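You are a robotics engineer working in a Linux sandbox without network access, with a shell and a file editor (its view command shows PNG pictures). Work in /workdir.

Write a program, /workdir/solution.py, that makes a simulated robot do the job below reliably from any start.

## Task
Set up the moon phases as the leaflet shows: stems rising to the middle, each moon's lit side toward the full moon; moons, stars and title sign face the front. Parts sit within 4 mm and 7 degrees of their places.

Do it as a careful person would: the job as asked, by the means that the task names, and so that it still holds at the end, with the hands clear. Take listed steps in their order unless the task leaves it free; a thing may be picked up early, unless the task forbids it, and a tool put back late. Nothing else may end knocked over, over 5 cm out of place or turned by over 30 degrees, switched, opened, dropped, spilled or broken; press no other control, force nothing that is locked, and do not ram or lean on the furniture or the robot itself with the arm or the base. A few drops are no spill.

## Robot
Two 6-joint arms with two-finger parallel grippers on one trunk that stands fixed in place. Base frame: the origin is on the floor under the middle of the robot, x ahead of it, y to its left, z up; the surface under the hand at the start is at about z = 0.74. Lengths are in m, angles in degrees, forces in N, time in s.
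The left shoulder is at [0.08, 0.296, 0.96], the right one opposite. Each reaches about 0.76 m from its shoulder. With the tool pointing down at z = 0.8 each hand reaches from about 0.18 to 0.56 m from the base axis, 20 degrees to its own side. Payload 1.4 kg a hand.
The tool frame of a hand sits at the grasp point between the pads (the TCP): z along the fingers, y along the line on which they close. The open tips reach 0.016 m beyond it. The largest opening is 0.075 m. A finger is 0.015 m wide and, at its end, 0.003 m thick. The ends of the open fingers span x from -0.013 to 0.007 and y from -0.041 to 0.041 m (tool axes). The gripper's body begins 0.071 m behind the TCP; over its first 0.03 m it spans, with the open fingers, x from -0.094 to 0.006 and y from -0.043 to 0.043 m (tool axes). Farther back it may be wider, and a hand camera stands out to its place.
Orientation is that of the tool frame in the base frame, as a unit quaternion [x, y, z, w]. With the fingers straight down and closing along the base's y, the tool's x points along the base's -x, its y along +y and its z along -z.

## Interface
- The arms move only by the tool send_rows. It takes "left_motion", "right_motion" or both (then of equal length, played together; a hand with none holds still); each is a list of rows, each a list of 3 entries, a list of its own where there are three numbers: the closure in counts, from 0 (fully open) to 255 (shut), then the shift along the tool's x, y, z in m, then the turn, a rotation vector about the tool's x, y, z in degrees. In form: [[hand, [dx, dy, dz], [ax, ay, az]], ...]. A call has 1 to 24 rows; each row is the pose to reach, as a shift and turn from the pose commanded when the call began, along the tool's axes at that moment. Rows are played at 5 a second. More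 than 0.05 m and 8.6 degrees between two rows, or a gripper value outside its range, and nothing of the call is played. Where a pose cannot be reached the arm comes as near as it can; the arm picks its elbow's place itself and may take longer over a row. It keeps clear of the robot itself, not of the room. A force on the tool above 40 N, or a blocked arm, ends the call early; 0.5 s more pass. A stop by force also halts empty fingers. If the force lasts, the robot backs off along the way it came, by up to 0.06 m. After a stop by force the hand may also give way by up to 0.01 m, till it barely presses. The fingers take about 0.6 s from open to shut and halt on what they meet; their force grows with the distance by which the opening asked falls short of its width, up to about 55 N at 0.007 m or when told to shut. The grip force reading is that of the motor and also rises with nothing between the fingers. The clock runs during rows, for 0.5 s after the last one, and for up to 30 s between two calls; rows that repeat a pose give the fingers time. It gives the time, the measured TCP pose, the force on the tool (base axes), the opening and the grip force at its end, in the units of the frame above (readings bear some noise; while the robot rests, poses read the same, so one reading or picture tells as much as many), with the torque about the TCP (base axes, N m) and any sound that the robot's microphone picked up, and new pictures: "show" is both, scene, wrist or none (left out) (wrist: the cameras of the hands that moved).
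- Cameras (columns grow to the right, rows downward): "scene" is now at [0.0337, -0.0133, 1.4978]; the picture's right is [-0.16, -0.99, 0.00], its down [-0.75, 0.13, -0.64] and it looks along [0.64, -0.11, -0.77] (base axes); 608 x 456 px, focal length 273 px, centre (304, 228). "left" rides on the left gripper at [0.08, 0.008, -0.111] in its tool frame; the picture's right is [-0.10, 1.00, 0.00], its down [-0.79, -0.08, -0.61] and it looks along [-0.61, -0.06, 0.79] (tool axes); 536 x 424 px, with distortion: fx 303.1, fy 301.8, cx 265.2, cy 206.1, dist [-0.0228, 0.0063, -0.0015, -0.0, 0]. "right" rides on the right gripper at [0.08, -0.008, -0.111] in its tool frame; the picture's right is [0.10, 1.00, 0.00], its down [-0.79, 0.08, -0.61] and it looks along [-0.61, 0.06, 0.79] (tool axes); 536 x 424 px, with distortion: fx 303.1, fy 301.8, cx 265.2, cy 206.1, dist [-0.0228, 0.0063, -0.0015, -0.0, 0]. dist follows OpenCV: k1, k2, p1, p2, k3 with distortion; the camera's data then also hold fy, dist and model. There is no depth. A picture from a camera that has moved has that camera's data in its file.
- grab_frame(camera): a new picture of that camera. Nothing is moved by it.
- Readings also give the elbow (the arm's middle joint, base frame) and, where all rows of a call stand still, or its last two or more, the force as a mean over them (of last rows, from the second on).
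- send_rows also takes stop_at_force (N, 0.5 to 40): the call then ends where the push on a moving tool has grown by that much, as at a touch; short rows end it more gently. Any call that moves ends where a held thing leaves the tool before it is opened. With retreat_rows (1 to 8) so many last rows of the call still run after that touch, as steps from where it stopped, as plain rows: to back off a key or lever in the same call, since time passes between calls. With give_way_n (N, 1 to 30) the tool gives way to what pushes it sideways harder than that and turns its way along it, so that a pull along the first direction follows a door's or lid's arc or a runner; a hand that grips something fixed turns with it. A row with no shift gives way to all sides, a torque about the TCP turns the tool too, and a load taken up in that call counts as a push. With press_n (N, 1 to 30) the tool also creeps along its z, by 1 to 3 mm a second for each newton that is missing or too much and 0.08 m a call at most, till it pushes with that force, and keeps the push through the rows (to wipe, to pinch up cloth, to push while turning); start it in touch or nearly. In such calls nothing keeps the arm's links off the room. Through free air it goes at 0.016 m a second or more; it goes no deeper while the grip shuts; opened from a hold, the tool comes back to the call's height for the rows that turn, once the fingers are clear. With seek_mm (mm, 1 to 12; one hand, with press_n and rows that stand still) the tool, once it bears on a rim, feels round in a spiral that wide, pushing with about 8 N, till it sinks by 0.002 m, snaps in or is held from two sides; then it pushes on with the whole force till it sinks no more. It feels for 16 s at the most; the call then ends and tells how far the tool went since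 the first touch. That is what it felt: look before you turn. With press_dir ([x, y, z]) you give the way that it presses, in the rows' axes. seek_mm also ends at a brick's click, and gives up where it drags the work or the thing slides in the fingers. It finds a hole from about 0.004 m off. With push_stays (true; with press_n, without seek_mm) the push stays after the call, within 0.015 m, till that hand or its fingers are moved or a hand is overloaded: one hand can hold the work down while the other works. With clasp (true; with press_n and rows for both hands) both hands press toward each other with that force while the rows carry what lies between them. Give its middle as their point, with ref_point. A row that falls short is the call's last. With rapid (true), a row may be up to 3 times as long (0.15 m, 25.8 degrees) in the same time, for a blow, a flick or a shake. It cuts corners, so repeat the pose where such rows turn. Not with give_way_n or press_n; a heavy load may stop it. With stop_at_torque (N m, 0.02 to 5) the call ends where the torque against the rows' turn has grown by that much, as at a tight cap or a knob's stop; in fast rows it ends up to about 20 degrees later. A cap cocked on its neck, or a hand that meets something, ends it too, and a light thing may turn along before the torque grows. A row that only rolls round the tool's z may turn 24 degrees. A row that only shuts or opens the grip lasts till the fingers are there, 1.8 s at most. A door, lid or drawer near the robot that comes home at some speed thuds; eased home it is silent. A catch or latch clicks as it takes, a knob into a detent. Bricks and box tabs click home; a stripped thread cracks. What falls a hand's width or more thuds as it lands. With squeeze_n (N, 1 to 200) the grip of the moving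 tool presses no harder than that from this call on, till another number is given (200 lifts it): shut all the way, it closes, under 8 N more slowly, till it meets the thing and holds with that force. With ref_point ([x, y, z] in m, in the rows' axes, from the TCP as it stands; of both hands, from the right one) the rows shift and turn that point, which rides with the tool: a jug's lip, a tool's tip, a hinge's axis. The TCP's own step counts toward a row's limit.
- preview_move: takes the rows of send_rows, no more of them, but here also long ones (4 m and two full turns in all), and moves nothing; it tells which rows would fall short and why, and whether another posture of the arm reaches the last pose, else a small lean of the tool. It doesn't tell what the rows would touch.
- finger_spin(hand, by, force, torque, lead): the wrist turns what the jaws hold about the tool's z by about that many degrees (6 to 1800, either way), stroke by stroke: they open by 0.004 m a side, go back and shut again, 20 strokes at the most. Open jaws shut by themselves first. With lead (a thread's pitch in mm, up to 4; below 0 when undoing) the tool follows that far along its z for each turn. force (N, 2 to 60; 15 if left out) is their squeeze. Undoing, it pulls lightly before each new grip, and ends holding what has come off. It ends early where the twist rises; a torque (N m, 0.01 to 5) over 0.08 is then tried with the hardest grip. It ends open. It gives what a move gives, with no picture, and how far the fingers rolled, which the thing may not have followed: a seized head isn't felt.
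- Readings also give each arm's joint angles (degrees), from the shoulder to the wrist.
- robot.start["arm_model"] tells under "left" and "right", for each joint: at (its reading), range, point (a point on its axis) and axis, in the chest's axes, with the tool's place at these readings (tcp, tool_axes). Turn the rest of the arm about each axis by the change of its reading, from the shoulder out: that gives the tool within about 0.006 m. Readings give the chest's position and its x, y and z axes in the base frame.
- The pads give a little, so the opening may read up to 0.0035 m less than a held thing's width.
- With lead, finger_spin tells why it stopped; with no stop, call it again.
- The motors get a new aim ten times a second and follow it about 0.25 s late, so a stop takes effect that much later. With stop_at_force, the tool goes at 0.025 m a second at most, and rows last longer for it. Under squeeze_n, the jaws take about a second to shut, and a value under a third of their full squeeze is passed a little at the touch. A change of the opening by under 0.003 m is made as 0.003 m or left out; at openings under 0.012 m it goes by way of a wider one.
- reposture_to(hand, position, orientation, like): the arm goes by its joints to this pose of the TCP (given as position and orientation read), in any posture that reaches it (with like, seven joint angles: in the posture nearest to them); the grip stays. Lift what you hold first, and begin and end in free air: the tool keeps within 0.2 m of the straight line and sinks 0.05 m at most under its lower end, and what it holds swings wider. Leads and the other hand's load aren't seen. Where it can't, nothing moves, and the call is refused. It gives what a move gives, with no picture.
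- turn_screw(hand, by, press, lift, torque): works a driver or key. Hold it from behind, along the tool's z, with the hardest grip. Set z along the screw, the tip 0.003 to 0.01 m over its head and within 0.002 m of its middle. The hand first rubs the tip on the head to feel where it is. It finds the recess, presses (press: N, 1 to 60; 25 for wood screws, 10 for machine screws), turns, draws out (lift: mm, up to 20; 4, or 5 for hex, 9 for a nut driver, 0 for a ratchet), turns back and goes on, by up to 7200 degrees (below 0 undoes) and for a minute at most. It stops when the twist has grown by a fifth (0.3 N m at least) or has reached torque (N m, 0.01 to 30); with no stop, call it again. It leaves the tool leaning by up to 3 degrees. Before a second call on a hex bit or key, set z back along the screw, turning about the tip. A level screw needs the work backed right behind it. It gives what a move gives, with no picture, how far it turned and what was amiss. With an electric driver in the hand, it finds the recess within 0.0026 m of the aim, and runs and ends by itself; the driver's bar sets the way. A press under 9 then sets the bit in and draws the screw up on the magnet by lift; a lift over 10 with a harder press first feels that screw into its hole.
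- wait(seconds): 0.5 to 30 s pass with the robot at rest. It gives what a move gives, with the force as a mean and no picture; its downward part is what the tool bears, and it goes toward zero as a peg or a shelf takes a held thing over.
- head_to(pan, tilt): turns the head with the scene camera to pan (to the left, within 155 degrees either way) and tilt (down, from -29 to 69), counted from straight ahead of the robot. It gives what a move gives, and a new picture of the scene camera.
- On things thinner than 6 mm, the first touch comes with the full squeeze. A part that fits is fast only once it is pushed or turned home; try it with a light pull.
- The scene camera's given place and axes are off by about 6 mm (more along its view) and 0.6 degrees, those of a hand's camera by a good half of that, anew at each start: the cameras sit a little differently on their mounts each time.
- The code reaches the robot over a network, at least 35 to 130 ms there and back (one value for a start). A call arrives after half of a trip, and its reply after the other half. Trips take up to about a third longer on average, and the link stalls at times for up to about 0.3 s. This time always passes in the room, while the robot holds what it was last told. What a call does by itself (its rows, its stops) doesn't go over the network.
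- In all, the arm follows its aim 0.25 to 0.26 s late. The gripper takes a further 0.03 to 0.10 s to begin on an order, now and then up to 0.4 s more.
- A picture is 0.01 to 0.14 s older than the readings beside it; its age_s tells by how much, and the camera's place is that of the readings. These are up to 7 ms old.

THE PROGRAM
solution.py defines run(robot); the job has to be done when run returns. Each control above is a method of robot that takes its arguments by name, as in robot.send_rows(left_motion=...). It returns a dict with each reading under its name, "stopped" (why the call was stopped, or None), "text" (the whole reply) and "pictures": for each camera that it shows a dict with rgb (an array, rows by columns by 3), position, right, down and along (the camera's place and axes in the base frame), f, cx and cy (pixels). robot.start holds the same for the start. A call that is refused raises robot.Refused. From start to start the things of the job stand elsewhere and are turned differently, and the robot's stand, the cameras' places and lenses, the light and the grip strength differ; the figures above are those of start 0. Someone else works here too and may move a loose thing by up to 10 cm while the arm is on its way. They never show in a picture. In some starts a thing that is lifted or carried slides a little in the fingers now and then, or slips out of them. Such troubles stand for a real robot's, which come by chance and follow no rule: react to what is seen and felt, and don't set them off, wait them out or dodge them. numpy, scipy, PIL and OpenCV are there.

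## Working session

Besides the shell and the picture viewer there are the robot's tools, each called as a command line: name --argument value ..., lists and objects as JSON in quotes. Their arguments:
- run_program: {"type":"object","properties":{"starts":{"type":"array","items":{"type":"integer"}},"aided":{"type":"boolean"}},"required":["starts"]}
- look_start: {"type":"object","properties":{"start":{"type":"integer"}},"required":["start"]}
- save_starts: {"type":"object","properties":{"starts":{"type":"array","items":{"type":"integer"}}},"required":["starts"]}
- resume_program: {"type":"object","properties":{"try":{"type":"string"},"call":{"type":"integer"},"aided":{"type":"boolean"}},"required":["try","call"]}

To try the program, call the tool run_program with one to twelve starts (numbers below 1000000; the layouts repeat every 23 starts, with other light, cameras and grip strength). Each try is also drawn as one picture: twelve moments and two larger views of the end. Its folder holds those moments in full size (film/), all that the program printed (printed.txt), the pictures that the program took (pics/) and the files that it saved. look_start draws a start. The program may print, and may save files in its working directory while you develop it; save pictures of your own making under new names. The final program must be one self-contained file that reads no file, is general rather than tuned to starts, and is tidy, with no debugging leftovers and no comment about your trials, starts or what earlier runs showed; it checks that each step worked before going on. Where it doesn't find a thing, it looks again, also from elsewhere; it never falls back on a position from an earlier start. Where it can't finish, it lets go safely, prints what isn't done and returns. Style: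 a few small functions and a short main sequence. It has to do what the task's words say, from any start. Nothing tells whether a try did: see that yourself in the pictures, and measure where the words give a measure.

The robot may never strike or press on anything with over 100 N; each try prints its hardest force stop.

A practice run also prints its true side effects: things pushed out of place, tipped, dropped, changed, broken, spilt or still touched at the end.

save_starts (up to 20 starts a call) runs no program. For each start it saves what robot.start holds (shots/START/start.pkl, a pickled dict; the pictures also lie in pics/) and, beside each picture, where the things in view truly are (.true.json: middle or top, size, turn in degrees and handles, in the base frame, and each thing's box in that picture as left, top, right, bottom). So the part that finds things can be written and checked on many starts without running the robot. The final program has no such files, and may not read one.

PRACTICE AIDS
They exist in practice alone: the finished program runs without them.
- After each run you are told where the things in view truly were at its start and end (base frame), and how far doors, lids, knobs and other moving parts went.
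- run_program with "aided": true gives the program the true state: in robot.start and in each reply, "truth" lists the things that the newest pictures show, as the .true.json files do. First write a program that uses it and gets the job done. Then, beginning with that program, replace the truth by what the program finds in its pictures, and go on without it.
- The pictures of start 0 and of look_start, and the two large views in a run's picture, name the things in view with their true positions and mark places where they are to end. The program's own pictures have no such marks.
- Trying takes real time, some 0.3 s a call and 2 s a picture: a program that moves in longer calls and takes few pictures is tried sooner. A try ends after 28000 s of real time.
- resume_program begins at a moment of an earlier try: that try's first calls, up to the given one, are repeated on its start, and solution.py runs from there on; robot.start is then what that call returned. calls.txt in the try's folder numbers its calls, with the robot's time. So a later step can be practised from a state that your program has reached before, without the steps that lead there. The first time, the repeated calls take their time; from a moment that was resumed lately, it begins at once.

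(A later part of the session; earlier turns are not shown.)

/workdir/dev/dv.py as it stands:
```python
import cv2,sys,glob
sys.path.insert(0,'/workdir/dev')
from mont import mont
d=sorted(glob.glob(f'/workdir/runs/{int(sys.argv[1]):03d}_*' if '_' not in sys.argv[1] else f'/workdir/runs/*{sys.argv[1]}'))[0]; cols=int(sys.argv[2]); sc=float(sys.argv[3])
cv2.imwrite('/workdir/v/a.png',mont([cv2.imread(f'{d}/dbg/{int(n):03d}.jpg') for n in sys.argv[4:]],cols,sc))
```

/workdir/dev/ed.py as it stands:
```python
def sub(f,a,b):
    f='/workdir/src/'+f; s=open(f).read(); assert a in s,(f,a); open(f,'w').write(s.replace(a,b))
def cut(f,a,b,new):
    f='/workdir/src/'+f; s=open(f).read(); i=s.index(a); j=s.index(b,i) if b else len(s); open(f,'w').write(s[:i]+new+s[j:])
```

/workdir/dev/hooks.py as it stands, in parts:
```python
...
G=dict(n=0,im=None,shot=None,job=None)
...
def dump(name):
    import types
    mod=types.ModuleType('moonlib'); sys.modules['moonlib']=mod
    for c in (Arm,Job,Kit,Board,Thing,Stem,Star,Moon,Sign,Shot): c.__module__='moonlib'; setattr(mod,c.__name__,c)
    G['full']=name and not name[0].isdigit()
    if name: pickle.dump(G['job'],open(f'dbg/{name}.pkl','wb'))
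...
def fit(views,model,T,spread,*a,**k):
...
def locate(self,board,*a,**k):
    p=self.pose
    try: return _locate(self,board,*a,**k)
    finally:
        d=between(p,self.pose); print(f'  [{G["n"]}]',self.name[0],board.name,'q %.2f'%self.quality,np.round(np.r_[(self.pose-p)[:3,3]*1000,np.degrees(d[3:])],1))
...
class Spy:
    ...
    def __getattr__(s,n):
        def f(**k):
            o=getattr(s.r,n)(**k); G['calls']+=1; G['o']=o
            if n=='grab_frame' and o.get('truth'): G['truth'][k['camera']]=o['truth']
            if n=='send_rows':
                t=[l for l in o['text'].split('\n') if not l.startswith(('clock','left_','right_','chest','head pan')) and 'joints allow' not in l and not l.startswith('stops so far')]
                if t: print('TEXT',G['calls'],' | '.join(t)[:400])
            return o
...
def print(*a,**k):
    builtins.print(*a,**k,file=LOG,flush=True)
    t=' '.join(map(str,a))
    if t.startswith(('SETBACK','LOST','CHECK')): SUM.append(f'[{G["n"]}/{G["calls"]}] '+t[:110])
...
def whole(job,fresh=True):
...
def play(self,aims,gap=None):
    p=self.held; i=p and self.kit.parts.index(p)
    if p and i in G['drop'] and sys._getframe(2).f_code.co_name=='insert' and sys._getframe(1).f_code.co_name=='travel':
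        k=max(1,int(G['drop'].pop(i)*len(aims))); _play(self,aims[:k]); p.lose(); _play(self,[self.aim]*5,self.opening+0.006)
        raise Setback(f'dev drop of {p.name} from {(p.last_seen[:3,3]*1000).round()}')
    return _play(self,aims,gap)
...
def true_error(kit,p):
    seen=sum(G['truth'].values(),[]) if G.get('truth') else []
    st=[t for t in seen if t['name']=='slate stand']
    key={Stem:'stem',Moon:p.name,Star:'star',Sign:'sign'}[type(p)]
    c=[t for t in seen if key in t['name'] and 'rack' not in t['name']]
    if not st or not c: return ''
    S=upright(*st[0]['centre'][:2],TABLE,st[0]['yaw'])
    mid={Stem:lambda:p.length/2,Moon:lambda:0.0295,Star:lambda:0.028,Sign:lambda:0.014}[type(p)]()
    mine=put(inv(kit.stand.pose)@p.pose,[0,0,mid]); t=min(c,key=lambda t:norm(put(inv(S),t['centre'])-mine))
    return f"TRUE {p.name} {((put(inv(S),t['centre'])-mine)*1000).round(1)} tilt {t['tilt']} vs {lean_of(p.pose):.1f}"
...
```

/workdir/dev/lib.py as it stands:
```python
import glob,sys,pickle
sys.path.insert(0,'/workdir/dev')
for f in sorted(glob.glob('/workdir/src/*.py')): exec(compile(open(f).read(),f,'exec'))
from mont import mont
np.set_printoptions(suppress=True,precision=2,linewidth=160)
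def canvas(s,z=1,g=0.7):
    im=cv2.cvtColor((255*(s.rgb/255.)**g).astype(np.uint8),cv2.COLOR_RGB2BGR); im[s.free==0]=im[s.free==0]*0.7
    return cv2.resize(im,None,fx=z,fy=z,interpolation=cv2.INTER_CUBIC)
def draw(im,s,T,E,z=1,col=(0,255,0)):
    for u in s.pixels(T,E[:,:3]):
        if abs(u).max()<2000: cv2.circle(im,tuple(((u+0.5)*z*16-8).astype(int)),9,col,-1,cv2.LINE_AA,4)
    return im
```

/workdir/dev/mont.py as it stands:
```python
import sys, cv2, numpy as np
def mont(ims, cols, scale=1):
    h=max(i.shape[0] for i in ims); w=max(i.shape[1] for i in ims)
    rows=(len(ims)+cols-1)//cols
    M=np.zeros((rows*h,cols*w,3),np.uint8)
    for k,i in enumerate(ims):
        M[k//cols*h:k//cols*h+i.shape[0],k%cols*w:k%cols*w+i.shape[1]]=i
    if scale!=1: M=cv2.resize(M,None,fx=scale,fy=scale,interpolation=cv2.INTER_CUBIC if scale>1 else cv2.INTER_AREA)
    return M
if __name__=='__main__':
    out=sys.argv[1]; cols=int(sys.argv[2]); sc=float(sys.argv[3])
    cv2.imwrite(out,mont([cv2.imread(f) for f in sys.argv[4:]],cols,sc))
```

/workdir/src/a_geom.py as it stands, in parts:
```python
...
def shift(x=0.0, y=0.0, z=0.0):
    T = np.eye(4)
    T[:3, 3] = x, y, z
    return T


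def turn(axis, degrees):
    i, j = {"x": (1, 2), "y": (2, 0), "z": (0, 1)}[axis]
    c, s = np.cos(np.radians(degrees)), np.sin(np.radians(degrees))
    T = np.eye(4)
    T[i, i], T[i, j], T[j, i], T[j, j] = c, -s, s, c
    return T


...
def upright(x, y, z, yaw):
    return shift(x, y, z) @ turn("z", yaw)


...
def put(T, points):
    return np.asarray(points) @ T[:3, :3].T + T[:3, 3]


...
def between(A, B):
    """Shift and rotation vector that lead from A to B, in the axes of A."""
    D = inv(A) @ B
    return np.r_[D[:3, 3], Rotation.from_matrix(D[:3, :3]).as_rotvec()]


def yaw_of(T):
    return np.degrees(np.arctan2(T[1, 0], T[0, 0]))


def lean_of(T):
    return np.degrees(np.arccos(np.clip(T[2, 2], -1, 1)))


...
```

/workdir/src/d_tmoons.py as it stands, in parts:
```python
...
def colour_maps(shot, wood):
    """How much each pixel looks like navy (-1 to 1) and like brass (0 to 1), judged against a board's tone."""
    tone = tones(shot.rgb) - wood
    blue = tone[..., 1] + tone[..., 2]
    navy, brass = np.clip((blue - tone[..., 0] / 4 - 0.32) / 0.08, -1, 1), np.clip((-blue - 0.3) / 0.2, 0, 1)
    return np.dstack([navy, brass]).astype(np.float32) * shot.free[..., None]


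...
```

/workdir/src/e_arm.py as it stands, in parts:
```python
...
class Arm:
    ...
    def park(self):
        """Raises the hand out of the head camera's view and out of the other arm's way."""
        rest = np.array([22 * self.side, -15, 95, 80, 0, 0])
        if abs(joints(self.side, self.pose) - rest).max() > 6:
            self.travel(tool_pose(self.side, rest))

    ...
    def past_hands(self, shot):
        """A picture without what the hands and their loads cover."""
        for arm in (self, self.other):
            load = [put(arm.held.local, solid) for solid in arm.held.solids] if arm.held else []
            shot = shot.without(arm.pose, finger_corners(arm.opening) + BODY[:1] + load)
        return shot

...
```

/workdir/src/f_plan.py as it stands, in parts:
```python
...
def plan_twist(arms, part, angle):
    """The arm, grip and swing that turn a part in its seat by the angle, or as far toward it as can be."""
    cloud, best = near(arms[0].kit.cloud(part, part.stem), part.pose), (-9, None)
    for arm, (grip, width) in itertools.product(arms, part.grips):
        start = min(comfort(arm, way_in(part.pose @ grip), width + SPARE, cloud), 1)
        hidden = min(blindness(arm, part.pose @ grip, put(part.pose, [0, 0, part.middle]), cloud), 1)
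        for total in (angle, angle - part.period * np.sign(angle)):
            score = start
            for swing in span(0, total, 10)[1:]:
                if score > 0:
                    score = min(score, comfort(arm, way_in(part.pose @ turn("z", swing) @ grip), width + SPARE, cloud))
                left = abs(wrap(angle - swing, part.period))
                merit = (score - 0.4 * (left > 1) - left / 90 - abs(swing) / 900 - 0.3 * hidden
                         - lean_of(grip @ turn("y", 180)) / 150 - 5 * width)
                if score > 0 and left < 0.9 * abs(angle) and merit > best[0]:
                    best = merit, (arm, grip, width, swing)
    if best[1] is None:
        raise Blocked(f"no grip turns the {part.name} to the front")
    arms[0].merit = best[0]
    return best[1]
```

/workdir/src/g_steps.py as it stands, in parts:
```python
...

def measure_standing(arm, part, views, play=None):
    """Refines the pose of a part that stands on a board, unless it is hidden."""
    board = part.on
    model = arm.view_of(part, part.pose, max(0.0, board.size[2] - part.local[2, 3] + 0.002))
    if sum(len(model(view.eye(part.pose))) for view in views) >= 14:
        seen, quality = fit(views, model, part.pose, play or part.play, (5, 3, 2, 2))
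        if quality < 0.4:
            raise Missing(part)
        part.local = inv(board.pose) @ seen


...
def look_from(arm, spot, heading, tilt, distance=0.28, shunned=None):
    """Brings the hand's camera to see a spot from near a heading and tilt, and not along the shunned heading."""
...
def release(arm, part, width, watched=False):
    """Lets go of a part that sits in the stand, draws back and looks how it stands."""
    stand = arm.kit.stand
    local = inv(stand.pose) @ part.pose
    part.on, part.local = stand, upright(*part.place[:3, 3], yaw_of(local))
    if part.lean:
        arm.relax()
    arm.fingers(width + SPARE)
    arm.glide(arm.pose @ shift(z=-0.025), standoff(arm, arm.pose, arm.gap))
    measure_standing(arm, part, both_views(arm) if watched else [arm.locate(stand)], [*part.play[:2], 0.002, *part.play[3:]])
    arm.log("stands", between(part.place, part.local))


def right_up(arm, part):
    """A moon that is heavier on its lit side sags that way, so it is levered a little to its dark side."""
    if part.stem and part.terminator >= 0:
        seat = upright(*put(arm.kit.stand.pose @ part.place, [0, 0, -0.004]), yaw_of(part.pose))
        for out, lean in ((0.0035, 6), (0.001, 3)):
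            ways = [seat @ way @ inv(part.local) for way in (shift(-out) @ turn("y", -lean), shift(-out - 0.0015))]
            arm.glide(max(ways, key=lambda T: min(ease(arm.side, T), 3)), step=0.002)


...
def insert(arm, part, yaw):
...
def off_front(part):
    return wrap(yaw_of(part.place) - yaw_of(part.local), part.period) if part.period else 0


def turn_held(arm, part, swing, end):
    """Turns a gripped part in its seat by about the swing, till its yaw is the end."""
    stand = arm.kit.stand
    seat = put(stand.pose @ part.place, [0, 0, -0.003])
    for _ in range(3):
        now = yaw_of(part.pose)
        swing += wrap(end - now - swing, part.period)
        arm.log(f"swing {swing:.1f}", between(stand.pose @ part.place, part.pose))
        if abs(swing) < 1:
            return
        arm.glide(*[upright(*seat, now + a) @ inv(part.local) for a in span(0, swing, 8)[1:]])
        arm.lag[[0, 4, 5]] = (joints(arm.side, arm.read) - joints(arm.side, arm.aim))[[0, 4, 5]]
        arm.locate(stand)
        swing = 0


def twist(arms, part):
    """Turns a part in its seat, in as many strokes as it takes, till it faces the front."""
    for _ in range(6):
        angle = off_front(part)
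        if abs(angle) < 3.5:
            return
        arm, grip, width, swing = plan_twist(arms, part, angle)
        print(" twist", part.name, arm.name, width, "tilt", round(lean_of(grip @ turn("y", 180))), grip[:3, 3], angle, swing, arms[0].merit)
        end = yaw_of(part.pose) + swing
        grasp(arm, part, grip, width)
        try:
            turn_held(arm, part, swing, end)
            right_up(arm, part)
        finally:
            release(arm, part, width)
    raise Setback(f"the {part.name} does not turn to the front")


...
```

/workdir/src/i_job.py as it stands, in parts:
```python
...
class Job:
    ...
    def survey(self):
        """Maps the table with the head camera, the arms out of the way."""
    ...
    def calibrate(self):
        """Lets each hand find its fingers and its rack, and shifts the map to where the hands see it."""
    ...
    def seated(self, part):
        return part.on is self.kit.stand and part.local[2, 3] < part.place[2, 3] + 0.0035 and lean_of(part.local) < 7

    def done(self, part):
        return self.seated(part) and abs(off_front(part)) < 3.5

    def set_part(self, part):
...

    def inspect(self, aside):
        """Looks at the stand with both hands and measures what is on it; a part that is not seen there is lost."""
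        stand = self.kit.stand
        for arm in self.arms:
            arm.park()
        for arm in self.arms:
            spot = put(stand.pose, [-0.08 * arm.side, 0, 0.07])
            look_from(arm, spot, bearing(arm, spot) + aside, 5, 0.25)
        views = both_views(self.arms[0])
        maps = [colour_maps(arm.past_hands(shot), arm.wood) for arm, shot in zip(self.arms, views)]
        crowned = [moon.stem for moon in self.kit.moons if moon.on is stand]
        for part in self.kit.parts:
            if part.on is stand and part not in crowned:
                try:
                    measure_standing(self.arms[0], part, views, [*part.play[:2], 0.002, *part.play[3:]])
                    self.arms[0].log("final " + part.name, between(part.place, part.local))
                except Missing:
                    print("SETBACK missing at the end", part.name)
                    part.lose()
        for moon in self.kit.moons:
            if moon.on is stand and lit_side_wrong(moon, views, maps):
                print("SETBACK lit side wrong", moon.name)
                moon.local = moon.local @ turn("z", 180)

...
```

```bash
cd /workdir && ls runs/046_start207/pics/*t.png | sort -t/ -k4 -n | tail -2; python - <<'E'
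import cv2,glob,os,sys
sys.path.insert(0,'dev')
from mont import mont
ims=[]
for r in ('046_start207','046_start212'):
    f=sorted(glob.glob(f'runs/{r}/pics/*t.png'),key=lambda f:int(os.path.basename(f).split('_')[0]))[-2:]
    ims+=[cv2.rotate(cv2.resize(cv2.imread(x)[:330],None,fx=1.6,fy=1.6,interpolation=cv2.INTER_CUBIC),cv2.ROTATE_180) for x in f]
cv2.imwrite('v/a.png',mont(ims,2,1))
E
```

```text
runs/046_start207/pics/1068_left.png
runs/046_start207/pics/1069_right.png
```

View /workdir/v/a.png

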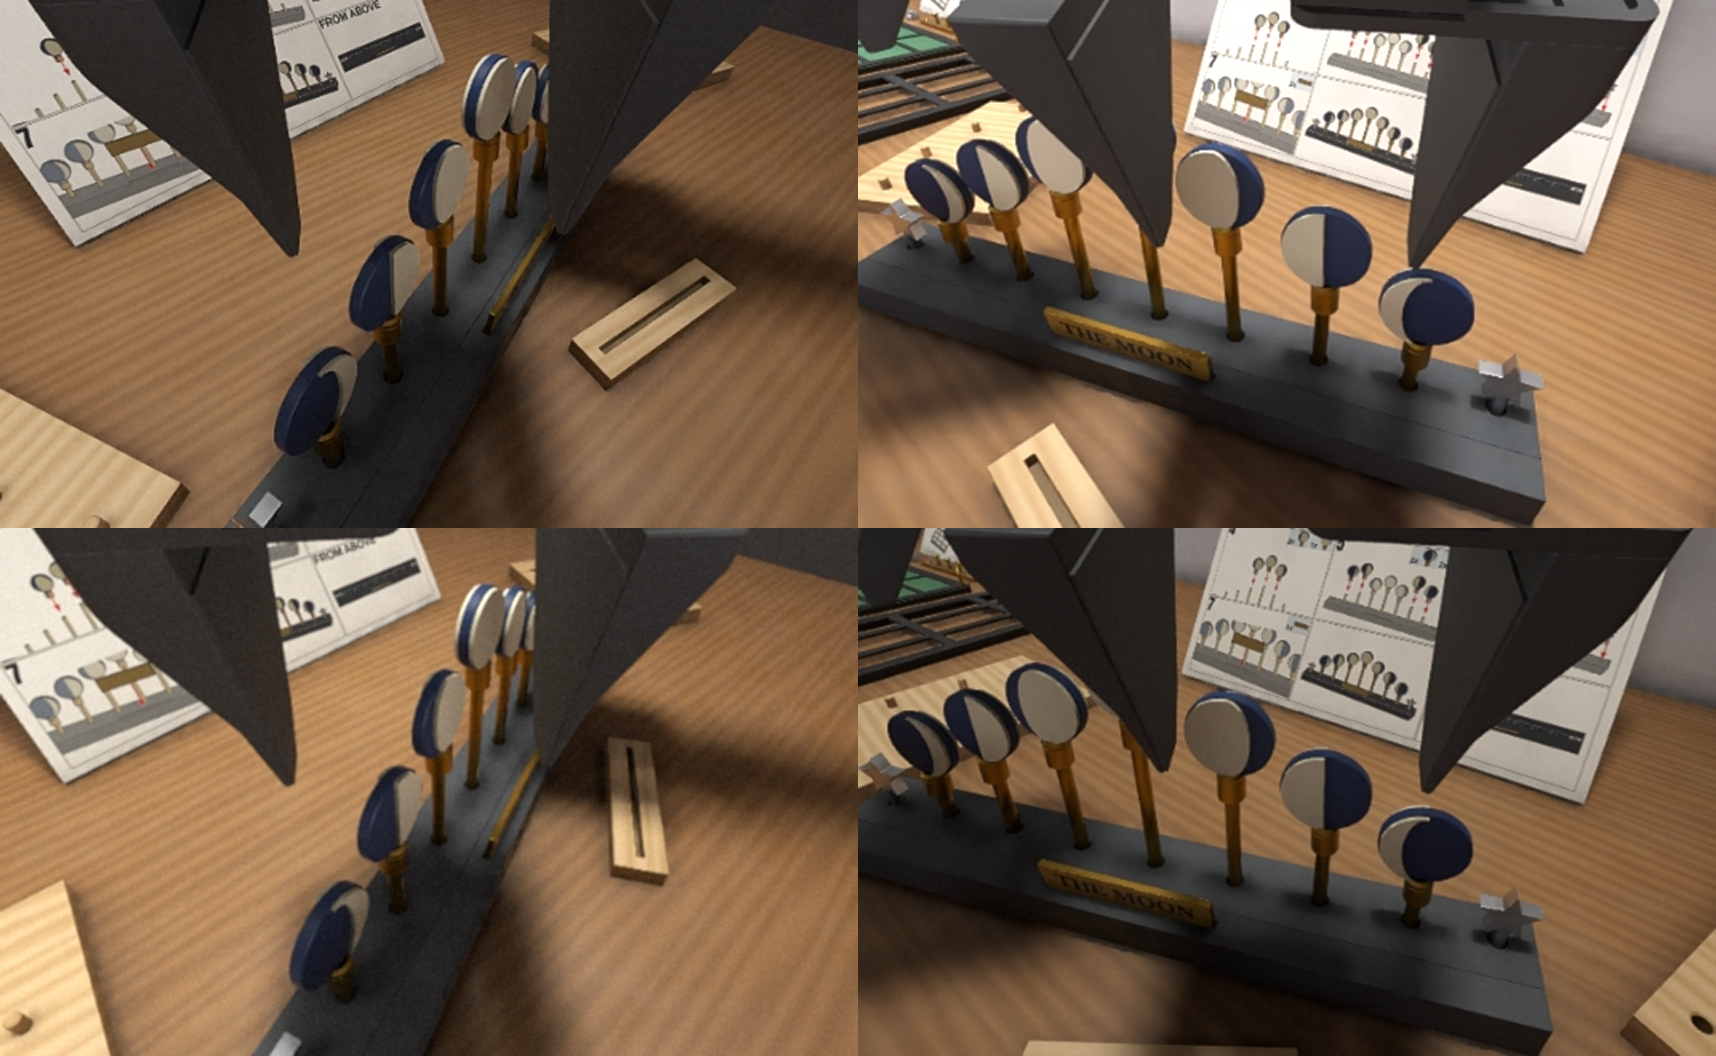

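```bash
cd /workdir && grep -h "^CHECK" runs/0[23]*/dbg/log.txt | cut -c1-260 | tail -14; for r in 033_start6 033_start22; do grep "stands\|final" runs/$r/dbg/log.txt | sed 's/  */ /g' | sed -n '8,24p;30,42p' | cut -c1-70 | paste - - ; done; ls dev/sol_resume_moons.py; cat dev/sol_resume_moons.py | head -30
```

```text
CHECK ['full moon 2.6mm yaw 0 tilt 0', 'gibbous moon 2.6mm yaw 1 tilt 0', 'gibbous moon 2.7mm yaw 0 tilt 0', 'half moon 4.8mm yaw 2 tilt 6', 'half moon 3.5mm yaw 1 tilt 4', 'crescent moon 3.1mm yaw 1 tilt 5', 'crescent moon 2.0mm yaw -1 tilt 3', 'star 390.3mm 
CHECK ['gibbous moon 1.6mm yaw 0 tilt 3', 'half moon 1.7mm yaw 0 tilt 4', 'half moon 2.1mm yaw 1 tilt 4', 'crescent moon 2.2mm yaw -1 tilt 4', 'crescent moon 1.7mm yaw 0 tilt 3', 'star 389.8mm yaw -1 tilt 0', 'title sign unseen']
CHECK ['gibbous moon 1.8mm yaw -1 tilt 4', 'gibbous moon 2.0mm yaw 0 tilt 4', 'half moon 2.4mm yaw 0 tilt 4', 'half moon 2.2mm yaw 0 tilt 4', 'crescent moon 2.3mm yaw -1 tilt 3', 'crescent moon 2.8mm yaw 2 tilt 5', 'star 389.9mm yaw 0 tilt 0', 'title sign unse
CHECK ['half moon 2.1mm yaw -1 tilt 4', 'half moon 1.3mm yaw 0 tilt 4', 'crescent moon 1.8mm yaw 2 tilt 3', 'crescent moon 1.9mm yaw 1 tilt 4', 'star 389.7mm yaw 0 tilt 0', 'title sign unseen']
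CHECK ['gibbous moon 1.5mm yaw 0 tilt 3', 'half moon 1.9mm yaw 0 tilt 3', 'half moon 1.7mm yaw 0 tilt 4', 'crescent moon 1.5mm yaw -1 tilt 3', 'crescent moon 1.9mm yaw -1 tilt 3', 'star 390.0mm yaw 0 tilt 0', 'title sign unseen']
CHECK ['half moon 1.6mm yaw 1 tilt 4', 'half moon 1.8mm yaw 0 tilt 4', 'crescent moon 2.0mm yaw -2 tilt 4', 'crescent moon 3.4mm yaw -2 tilt 5', 'star 390.5mm yaw -3 tilt 0', 'title sign unseen']
CHECK ['gibbous moon 0.9mm yaw 1 tilt 3', 'gibbous moon 1.9mm yaw 2 tilt 3', 'half moon 1.3mm yaw 0 tilt 4', 'half moon 2.5mm yaw 1 tilt 3', 'crescent moon 1.6mm yaw 0 tilt 4', 'crescent moon 2.8mm yaw -1 tilt 4', 'star 389.9mm yaw -1 tilt 0', 'title sign unse
 [146] l stands [ 0.2 0.2 0. -0.2 -0.4 179. ]	 [159] l stands [-0.2 0.1 0.6 -1.5 1.6 79.7]
 [165] l stands [ 0.5 0.1 -0.4 -0. 0.4 -1.4]	 [179] l stands [ 0.2 1.1 -0.4 0.8 -0.6 -30.4]
 [185] l stands [ 0.3 -0. -0.2 0.5 -0. -0.9]	 [201] l stands [ -0.3 0.1 0.4 0.7 0.6 -100.1]
 [207] r stands [ 0.3 0.1 -0. -0.5 0. 1.3]	 [223] l stands [ 0.2 -0. -0.2 -0. 2.5 -0.2]
 [243] l stands [-0.5 -0.4 -0.2 -0.9 2.1 70.5]	 [249] r stands [ 0.2 0.1 -0.4 -0. 0.3 1.1]
 [265] l stands [ 0.3 0.3 -0.1 1.3 2.5 -1.1]	 [280] r stands [ -0. -0. -0.2 -0.2 -0.1 101.9]
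 [286] l stands [ 0. 0. -0. 0.6 -0.1 -179.9]	 [300] r stands [ -0. -0. 0.2 -0.4 0.3 -177.8]
 [431] l stands [-0.5 0. -0.6 -1.2 0. 0.2]	 [433] l final 116 mm stem [ 0. 0. 0.1 0.1 0.1 120.3]
 [433] l final 94 mm stem [ 0. 0. -0.1 0.5 -0.1 110. ]	 [433] l final full moon [ 0.5 0.6 0.1 -0.3 0.9 -178.6]
 [433] l final gibbous moon [ 0.2 -0.7 -0.3 -1.3 1.7 -0.6]	 [433] l final gibbous moon [-0.2 0.2 0.2 1.1 1. 1.6]
 [433] l final half moon [ 0.1 -0.8 -0.7 -1.8 2.6 -1.2]	 [433] l final half moon [-0. 0. 0.3 0.1 3.1 -2.4]
 [433] l final crescent moon [-0. -0.6 -0.5 -1.3 2.6 1.1]	 [433] l final crescent moon [-0.1 0.2 -0.1 1.4 2.9 -3.3]
 [433] l final star [ -0. 0. 0.1 -0.5 0.2 179.3]	 [433] l final star [ -0. -0. 0.2 -0.9 0.3 -178.8]
 [433] l final title sign [-1. 0. 1. -1.4 0. 0.1]	
 [162] l stands [-0.4 0. 0.4 0. 1.6 0.3]	 [178] l stands [ -0.4 0.5 -0.2 0.2 0.1 -114.5]
 [185] r stands [ 0.1 0. -0. -0. 0.2 -0.2]	 [198] l stands [ 0.3 0.3 -0.6 -0.1 -0.4 -30.5]
 [204] l stands [ 0.2 -0.5 0. 0.3 0.2 -1.1]	 [220] l stands [-0.3 -0.1 0.1 -1.4 2.3 78.7]
 [226] l stands [ 0.2 0.1 -0.3 -0.5 0.3 -1.6]	 [245] l stands [ -0.1 -0.1 0.4 -3.7 1.1 104.3]
 [251] l stands [ 0.3 -0.2 -0. 0.7 -0. -1.6]	 [266] l stands [-0.7 -0.3 -0.2 -1.2 1.6 68.6]
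 [273] r stands [ 0.2 0.2 -0.3 0.2 0.6 -2.1]	 [287] l stands [-0. 0. 0.1 0.3 1.4 -0.8]
 [300] r stands [ 0.1 -0. -0.2 -0.3 -0.3 111.7]	 [306] l stands [ -0. 0.1 0.4 -0.8 -0.6 179.4]
 [321] r stands [ -0. -0. 0.1 0.5 0.9 177.6]	 [402] l stands [ 0.3 -0. -1.5 -1.1 -0. 0.5]
 [404] l final 116 mm stem [ -0.1 0.4 0.1 0.1 -0. 119.6]	 [404] l final 50 mm stem [ -0.1 0. -0.4 -1.4 -0.3 100.1]
 [404] l final full moon [-0.4 0.1 0.8 0.7 1.3 -1.9]	 [404] l final gibbous moon [-0.1 -0. -0.1 -0.8 -0.5 -0.2]
 [404] l final gibbous moon [-0.4 -0. 0.2 0.1 0.1 -1.7]	 [404] l final half moon [ 0.1 -0.6 -0.3 -1.3 2.4 -0.1]
 [404] l final half moon [-0.1 0.4 -0.1 1.4 2.8 -3.6]	 [404] l final crescent moon [ 0.1 -0.7 -0.5 -1. 2.6 -2.4]
 [404] l final crescent moon [-0.3 0.2 -0.2 0.3 4.4 -3.8]	 [404] l final star [ -0.1 0.1 -0.5 -4.1 0.8 179.1]
 [404] l final star [ -0. -0. 0. 0.7 0.7 178.4]	 [404] l final title sign [ 0.3 0.1 -0.6 -2.7 -0. 0.4]
dev/sol_resume_moons.py
exec(open('/workdir/dev/lib.py').read()); exec(open('/workdir/dev/hooks.py').read())
def run(robot):
    job=restore('/workdir/runs/011_start2/dbg/stems.pkl',Spy(robot)); kit=job.kit
    try:
        for m in kit.moons: m.on=m.local=None
        job.find_moons()
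        for p in kit.moons+kit.stars: transfer(job.arms,p); twist(job.arms,p); dump(f'c{G["calls"]}')
        for a in job.arms: a.park()
        print('calls',G['calls'])
    except Setback as e: print('SETBACK',e)
    finally: flush(); dump('end')
```

```bash
cd /workdir && cat > /tmp/e7.py <<'E'
import sys; sys.path.insert(0,'/workdir/dev')
from ed import *
cut('i_job.py','    def inspect(self, aside):','        crowned =','''    def inspect(self, aside):
        """Looks at the stand from four places and measures what is on it; a part that is not seen there is lost."""
        stand, views, maps = self.kit.stand, [], []
        for arm in self.arms:
            arm.other.park()
            for along, heading in ((-0.02, -5), (0.08, -35)):
                look_from(arm, put(stand.pose, [-along * arm.side, 0, 0.11]), yaw_of(stand.pose) + 90 + heading * arm.side + aside, 20)
                views.append(arm.past_hands(arm.locate(stand)))
                maps.append(colour_maps(views[-1], arm.wood))
        self.arms[1].park()
''')
sub('i_job.py','''measure_standing(self.arms[0], part, views, [*part.play[:2], 0.002, *part.play[3:]])''','''measure_standing(self.arms[0], part, views, loosely=True)''')
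sub('i_job.py','''between(part.place, part.local))
                except''','''between(part.place, part.local))
                    print("      ", true_error(self.kit, part), "off", off_place(part) * 1000)
                except''')
sub('i_job.py','''        return self.seated(part) and abs(off_front(part)) < 3.5
''','''        return self.seated(part) and straight(part)
''')
sub('i_job.py','and lean_of(part.local) < 7','and lean_of(part.local) < 10')
sub('g_steps.py','''def measure_standing(arm, part, views, play=None):
    """Refines the pose of a part that stands on a board, unless it is hidden."""''','''def measure_standing(arm, part, views, loosely=False):
    """Refines the pose of a part that stands on a board, unless it is hidden; loosely, if it may not sit right."""''')
sub('g_steps.py','''        seen, quality = fit(views, model, part.pose, play or part.play, (5, 3, 2, 2))
''','''        play = np.array(part.play) * ([1.5, 1.5, 6, 1.5, 1.5, 1] if loosely else 1)
        seen, quality = fit(views, model, part.pose, play, (7, 5, 3, 2, 2)[not loosely:])
''')
sub('g_steps.py','''[arm.locate(stand)], [*part.play[:2], 0.002, *part.play[3:]])''','''[arm.locate(stand)], loosely=True)''')
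sub('g_steps.py','''    """A moon that is heavier on its lit side sags that way, so it is levered a little to its dark side."""
    if part.stem and part.terminator >= 0:
        seat = upright(*put(arm.kit.stand.pose @ part.place, [0, 0, -0.004]), yaw_of(part.pose))
        for out, lean in ((0.0035, 6), (0.001, 3)):
            ways = [seat @ way @ inv(part.local) for way in (shift(-out) @ turn("y", -lean), shift(-out - 0.0015))]
''','''    """A moon that is heavier on its lit side sags that way, so it is levered a little to its dark side."""
    if part.stem:
        seat, weight = upright(*put(arm.kit.stand.pose @ part.place, [0, 0, -0.004]), yaw_of(part.pose)), min(1 + part.terminator, 1)
        for out, lean in weight * np.array([(0.0035, 6), (0.001, 3)]):
            ways = [seat @ way @ inv(part.local) for way in (shift(-out) @ turn("y", -lean), shift(-out - lean / 2500))]
''')
sub('g_steps.py','''def turn_held(''','''def off_place(part):
    return norm(put(part.local - part.place, [0, 0, part.middle])[:2])


def straight(part):
    return abs(off_front(part)) < 3.5 and (part.stem is None or off_place(part) < 0.0033)


def turn_held(''')
sub('g_steps.py','''till it faces the front."""
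    for _ in range(6):
        angle = off_front(part)
        if abs(angle) < 3.5:
            return
''','''till it faces the front and stands upright."""
    for _ in range(6):
        if straight(part):
            return
        angle = off_front(part)
''')
sub('f_plan.py','left < 0.9 * abs(angle) and','left < max(0.9 * abs(angle), 1) and')
s=open('/workdir/dev/hooks.py').read()
s+='''
def adopt(robot):
    r=Spy(robot); o=r.wait(seconds=0.5); o['pictures']={n:r.grab_frame(camera=n)['pictures'][n] for n in ('left','right')}; r.start=o
    job=G['job']=Job(r)
    for p in job.kit.parts: p.on,p.local=job.kit.stand,p.place; p.seats=[(job.kit.stand,p.place)]
    job.survey(); job.calibrate(); job.first_sight=job.survey(); dump(f'c{G["calls"]}'); return job
'''
s=s.replace("""if n=='grab_frame' and o.get('truth'): G['truth'][k['camera']]=o['truth']""","""if n=='grab_frame' and o.get('truth'): G['truth'][k['camera']+'0']=G['truth'].get(k['camera'],[]); G['truth'][k['camera']]=o['truth']""")
s=s.replace("seen=sum(G['truth'].values(),[]) if G.get('truth') else []","seen=sum([v for k,v in G['truth'].items() if k[-1]!='0' or p.on is kit.stand],[]) if G.get('truth') else []")
open('/workdir/dev/hooks.py','w').write(s)
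E
python /tmp/e7.py; tail -3 runs/046_start207/calls.txt; cat > solution.py <<'E'
exec(open('/workdir/dev/lib.py').read()); exec(open('/workdir/dev/hooks.py').read())
def run(robot):
    whole(adopt(robot),False)
E
```

```text
1012 1271.6 s send_rows
1013 1271.6 s preview_move
1014 1275.2 s send_rows
```

resume_program --try "046_start207" --call 1014 --aided true

```text
start 207: the program ran to its end; ended at 1383 s after 81 calls; force stops 0; side effects: none; picture: runs/047_start207/film.png
truly, at the start (base frame, m): slate stand middle [0.512, -0.053, 0.753], turned -82.0 degrees; shortest stem middle [0.482, -0.375, 0.769], turned 75.0 degrees; crescent moon middle [0.483, 0.269, 0.783], turned -63.0 degrees; short stem middle [0.559, -0.339, 0.78], turned 75.0 degrees; half moon middle [0.555, 0.391, 0.783], turned -2.0 degrees; tall stem middle [0.594, -0.462, 0.791], turned 75.0 degrees; gibbous moon middle [0.398, 0.304, 0.783], turned -63.0 degrees; tallest stem middle [0.608, -0.409, 0.802], turned 75.0 degrees; full moon middle [0.504, 0.358, 0.783], turned -63.0 degrees; tall stem middle [0.531, -0.445, 0.791], turned 75.0 degrees; gibbous moon middle [0.541, 0.287, 0.783], turned 117.0 degrees; short stem middle [0.622, -0.356, 0.78], turned 75.0 degrees; half moon middle [0.434, 0.232, 0.783], turned 117.0 degrees; shortest stem middle [0.497, -0.322, 0.769], turned 75.0 degrees; crescent moon middle [0.447, 0.34, 0.783], turned -63.0 degrees; star pin middle [0.468, -0.428, 0.772], turned -105.0 degrees
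truly, at the end (base frame, m): slate stand middle [0.416, -0.013, 0.753], turned -73.0 degrees; shortest stem middle [0.469, -0.154, 0.773], turned 129.0 degrees; crescent moon middle [0.383, 0.131, 0.815], turned -70.0 degrees; short stem middle [0.455, -0.106, 0.784], turned 97.0 degrees; half moon middle [0.397, 0.083, 0.837], turned -73.0 degrees; gibbous moon middle [0.412, 0.038, 0.858], turned -73.0 degrees; tallest stem middle [0.426, -0.01, 0.806], turned 127.0 degrees; full moon middle [0.426, -0.01, 0.88], turned -73.0 degrees; gibbous moon middle [0.44, -0.058, 0.858], turned 107.0 degrees; half moon middle [0.455, -0.105, 0.837], turned 106.0 degrees; shortest stem middle [0.383, 0.133, 0.773], turned 137.0 degrees; crescent moon middle [0.469, -0.153, 0.815], turned 107.0 degrees; star pin middle [0.482, -0.197, 0.776], turned -73.0 degrees; star pin middle [0.37, 0.176, 0.776], turned 108.0 degrees; title sign middle [0.395, -0.02, 0.772], turned -73.0 degrees; moon rack middle [0.491, 0.312, 0.752], turned -63.0 degrees
[20/79] CHECK ['half moon 0.7mm yaw -1 tilt 4', 'half moon 2.6mm yaw 0 tilt 4', 'crescent moon 2.7mm yaw 3 tilt 4', 't
```

```bash
cd /workdir && sed 's/  */ /g' runs/047*/dbg/log.txt | cut -c1-120 | grep -v "grasp\|opening" | awk '/final/{printf "%s", $0; next} {print}'
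```

```text
 [2] l moon rack q 1.00 [-3.2 -3.9 -1.5 0.8 2.2 -0.9]
 [4] r stem rack q 0.75 [-0.5 -5.2 0.1 -1.4 0.5 -1. ]
 [5] l stand q 0.71 [ 7.1 2.3 -3.2 -1.3 -0.2 0.6]
 [6] l stand q 0.76 [-0.1 -0.7 1.1 0.2 0.1 0.3]
 [7] r stand q 0.72 [ 1. 1.7 -1.1 0.6 -0.2 -0.2]
 [8] r stand q 0.74 [ 0.4 0.3 0.3 -0.2 0. -0.1]
 [8] l final full moon [ 0.1 0.8 -0.2 1. -0.2 0.9] TRUE full moon [ 0. 0.2 -0.8] tilt 0 vs 1.1 off 0.09021243705107547
 [8] l final gibbous moon [ 2.4 -0.8 0. -0.4 4.6 0.2] TRUE gibbous moon [0. 0.7 0.1] tilt 6 vs 4.6 off 5.400821888665274
 [8] l final gibbous moon [-0.1 0.6 -0.1 1.1 0.3 -1.9] TRUE gibbous moon [ 0. 1. -0.9] tilt 0 vs 1.1 off 0.11604067692736221
 [8] l final half moon [-0.6 -0. -0.2 0.6 4. 1.3] TRUE half moon [0.8 0. 0.3] tilt 4 vs 4.0 off 1.998427061890326
 [8] l final half moon [-0.2 0.3 -0.1 1.4 3.6 -1.5] TRUE half moon [1. 0.4 0.1] tilt 4 vs 3.9 off 2.255597263503092
 [8] l final crescent moon [-0.2 -0.5 -0.2 -0.9 2.2 2. ] TRUE crescent moon [ 0.3 -0.2 0.3] tilt 2 vs 2.4 off 1.1674509515756166
 [8] l final crescent moon [-0.3 0.1 0.1 1.2 3.7 1.1] TRUE crescent moon [ 1. 1.1 -0. ] tilt 4 vs 3.9 off 2.2237409208058425
 [8] l final star [-0.1 0. 0.2 0.1 -0.1 1. ] TRUE star [390.4 -0.6 -0.2] tilt 0 vs 0.2 off 0.1973414391127204
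 [8] l final star [0.1 0. 0.3 0.1 0.1 0.7] TRUE star [ 0.1 -0.7 -0.3] tilt 0 vs 0.1 off 0.1711016778088747
 [8] l final title sign [ 0.3 0. -1. -2.9 0. 0. ] off 0.824574371732157
 lit full moon 0.0 0.0
 lit gibbous moon 10.575356441148177 -41.68484480439623
 lit gibbous moon 45.123427730018086 -46.38329559841132
 lit half moon 81.88475255287167 -62.29912594570771
 lit half moon 91.09532619924143 -59.36337674864183
 lit crescent moon 153.93714203252824 93.89081287711275
 lit crescent moon 164.0479599645583 114.29730493546982
PART 33 8 gibbous moon
 twist gibbous moon right 0.009 tilt 35 [-0. 0. 0.06] -0.16045095305003088 -0.16045095305003088 0.7214883878299444
 [9] r stand q 0.62 [ 1.7 0.2 -0.7 -0.2 0.2 0.4]
 [10] r stand q 0.55 [-0.5 -1.7 0.1 0.3 -0.1 -0.8]
 [11] r stand q 0.58 [ 1.3 0. 0.4 -0.1 0. 1.2]
 [12] r stand q 0.58 [-1.9 2.9 -1.6 -0.3 -0.1 -0.9]
 [13] r stand q 0.58 [-0.4 -0.1 1. 0.5 0.1 -0.2]
 [14] r stand q 0.62 [-0.1 -0.4 -0.2 -0.1 -0.1 0.2]
 [14] r in hand [-1.5 0.1 0.5 1.4 0.6 1.4]
 [14] r swing 3.9 [ 3.1 -0.7 -0. 0.3 5.4 -3.9]
 [15] r stand q 0.67 [-3.9 9. -0.7 0.4 -0.3 -0.3]
 [15] r swing 0.6 [10. -2.2 -0.8 -1.2 -0.6 -0.6]
 [16] r stand q 0.69 [ 3. -8.1 0.6 -0.3 0.2 0.1]
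 [16] r stands [ 0.1 -0.1 0.3 0.1 -0.1 -1. ]
 [17] l stand q 0.88 [ 0.2 1.4 -2. -0. -0.5 -0.1]
 [18] l stand q 0.85 [-0.9 -1.3 1.3 0.3 0.2 0. ]
 [19] r stand q 0.85 [ 1. -2.1 1.5 0.3 0.2 0.4]
 [20] r stand q 0.80 [ 0.1 1.7 1.3 0. 0.1 -0.1]
 [20] l final full moon [ 0. 0.8 -0.1 1.2 -0.1 0.9] TRUE full moon [ 0.1 0.3 -0.9] tilt 0 vs 1.3 off 0.03528691238703992
 [20] l final gibbous moon [ 0. -0.4 -0.2 -1.3 0.3 0.5] TRUE gibbous moon [ 0.2 0.1 -0.8] tilt 0 vs 1.3 off 0.5148310313636336
 [20] l final gibbous moon [-0.2 0.6 -0.1 1. 0.4 -2.3] TRUE gibbous moon [ 0.1 1. -0.9] tilt 0 vs 1.1 off 0.06778063701376628
 [20] l final half moon [-0.6 -0. -0.1 0.7 4. 1.6] TRUE half moon [0.8 0.1 0.2] tilt 4 vs 4.1 off 2.036872655756126
 [20] l final half moon [-0.3 0.4 -0.2 1.6 3.9 -2.2] TRUE half moon [0.9 0.3 0.3] tilt 4 vs 4.2 off 2.298903788994196
 [20] l final crescent moon [-0.6 -0.9 -0.5 -0.9 2.2 1.6] TRUE crescent moon [-0.1 -0.6 0.6] tilt 2 vs 2.4 off 0.871141009527335
 [20] l final crescent moon [-0.4 0.4 0.1 1.8 4. 1.2] TRUE crescent moon [1. 1. 0.] tilt 4 vs 4.4 off 2.2822750058867576
 [20] l final star [-0.1 0. 0.2 0.1 -0.2 0.7] TRUE star [390.4 -0.6 -0.2] tilt 0 vs 0.2 off 0.20335794338119106
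 [20] l final star [ 0.1 0.1 0.3 0.2 -0. 1.4] TRUE star [ 0.2 -0.7 -0.3] tilt 0 vs 0.2 off 0.08741599639336187
 [20] l final title sign [-0.1 -0. -0.7 -2.8 0. 0. ] off 0.695919318848959
 lit full moon 0.0 0.0
 lit gibbous moon 51.77086245167598 -51.21679680510145
 lit gibbous moon 45.71464290309582 -54.63770192872359
 lit half moon 91.34090099556066 -77.29156849355043
 lit half moon 97.08159154671102 -75.49485489185041
 lit crescent moon 158.64558588345596 96.2361858646186
 lit crescent moon 143.8392178634836 104.49199156634666
CHECK ['half moon 0.7mm yaw -1 tilt 4', 'half moon 2.6mm yaw 0 tilt 4', 'crescent moon 2.7mm yaw 3 tilt 4', 'title sign 
```

```bash
cd /workdir && python dev/dv.py 047_start207 3 0.55 5 6 7 14 15 16
```

```text
(no output)
```

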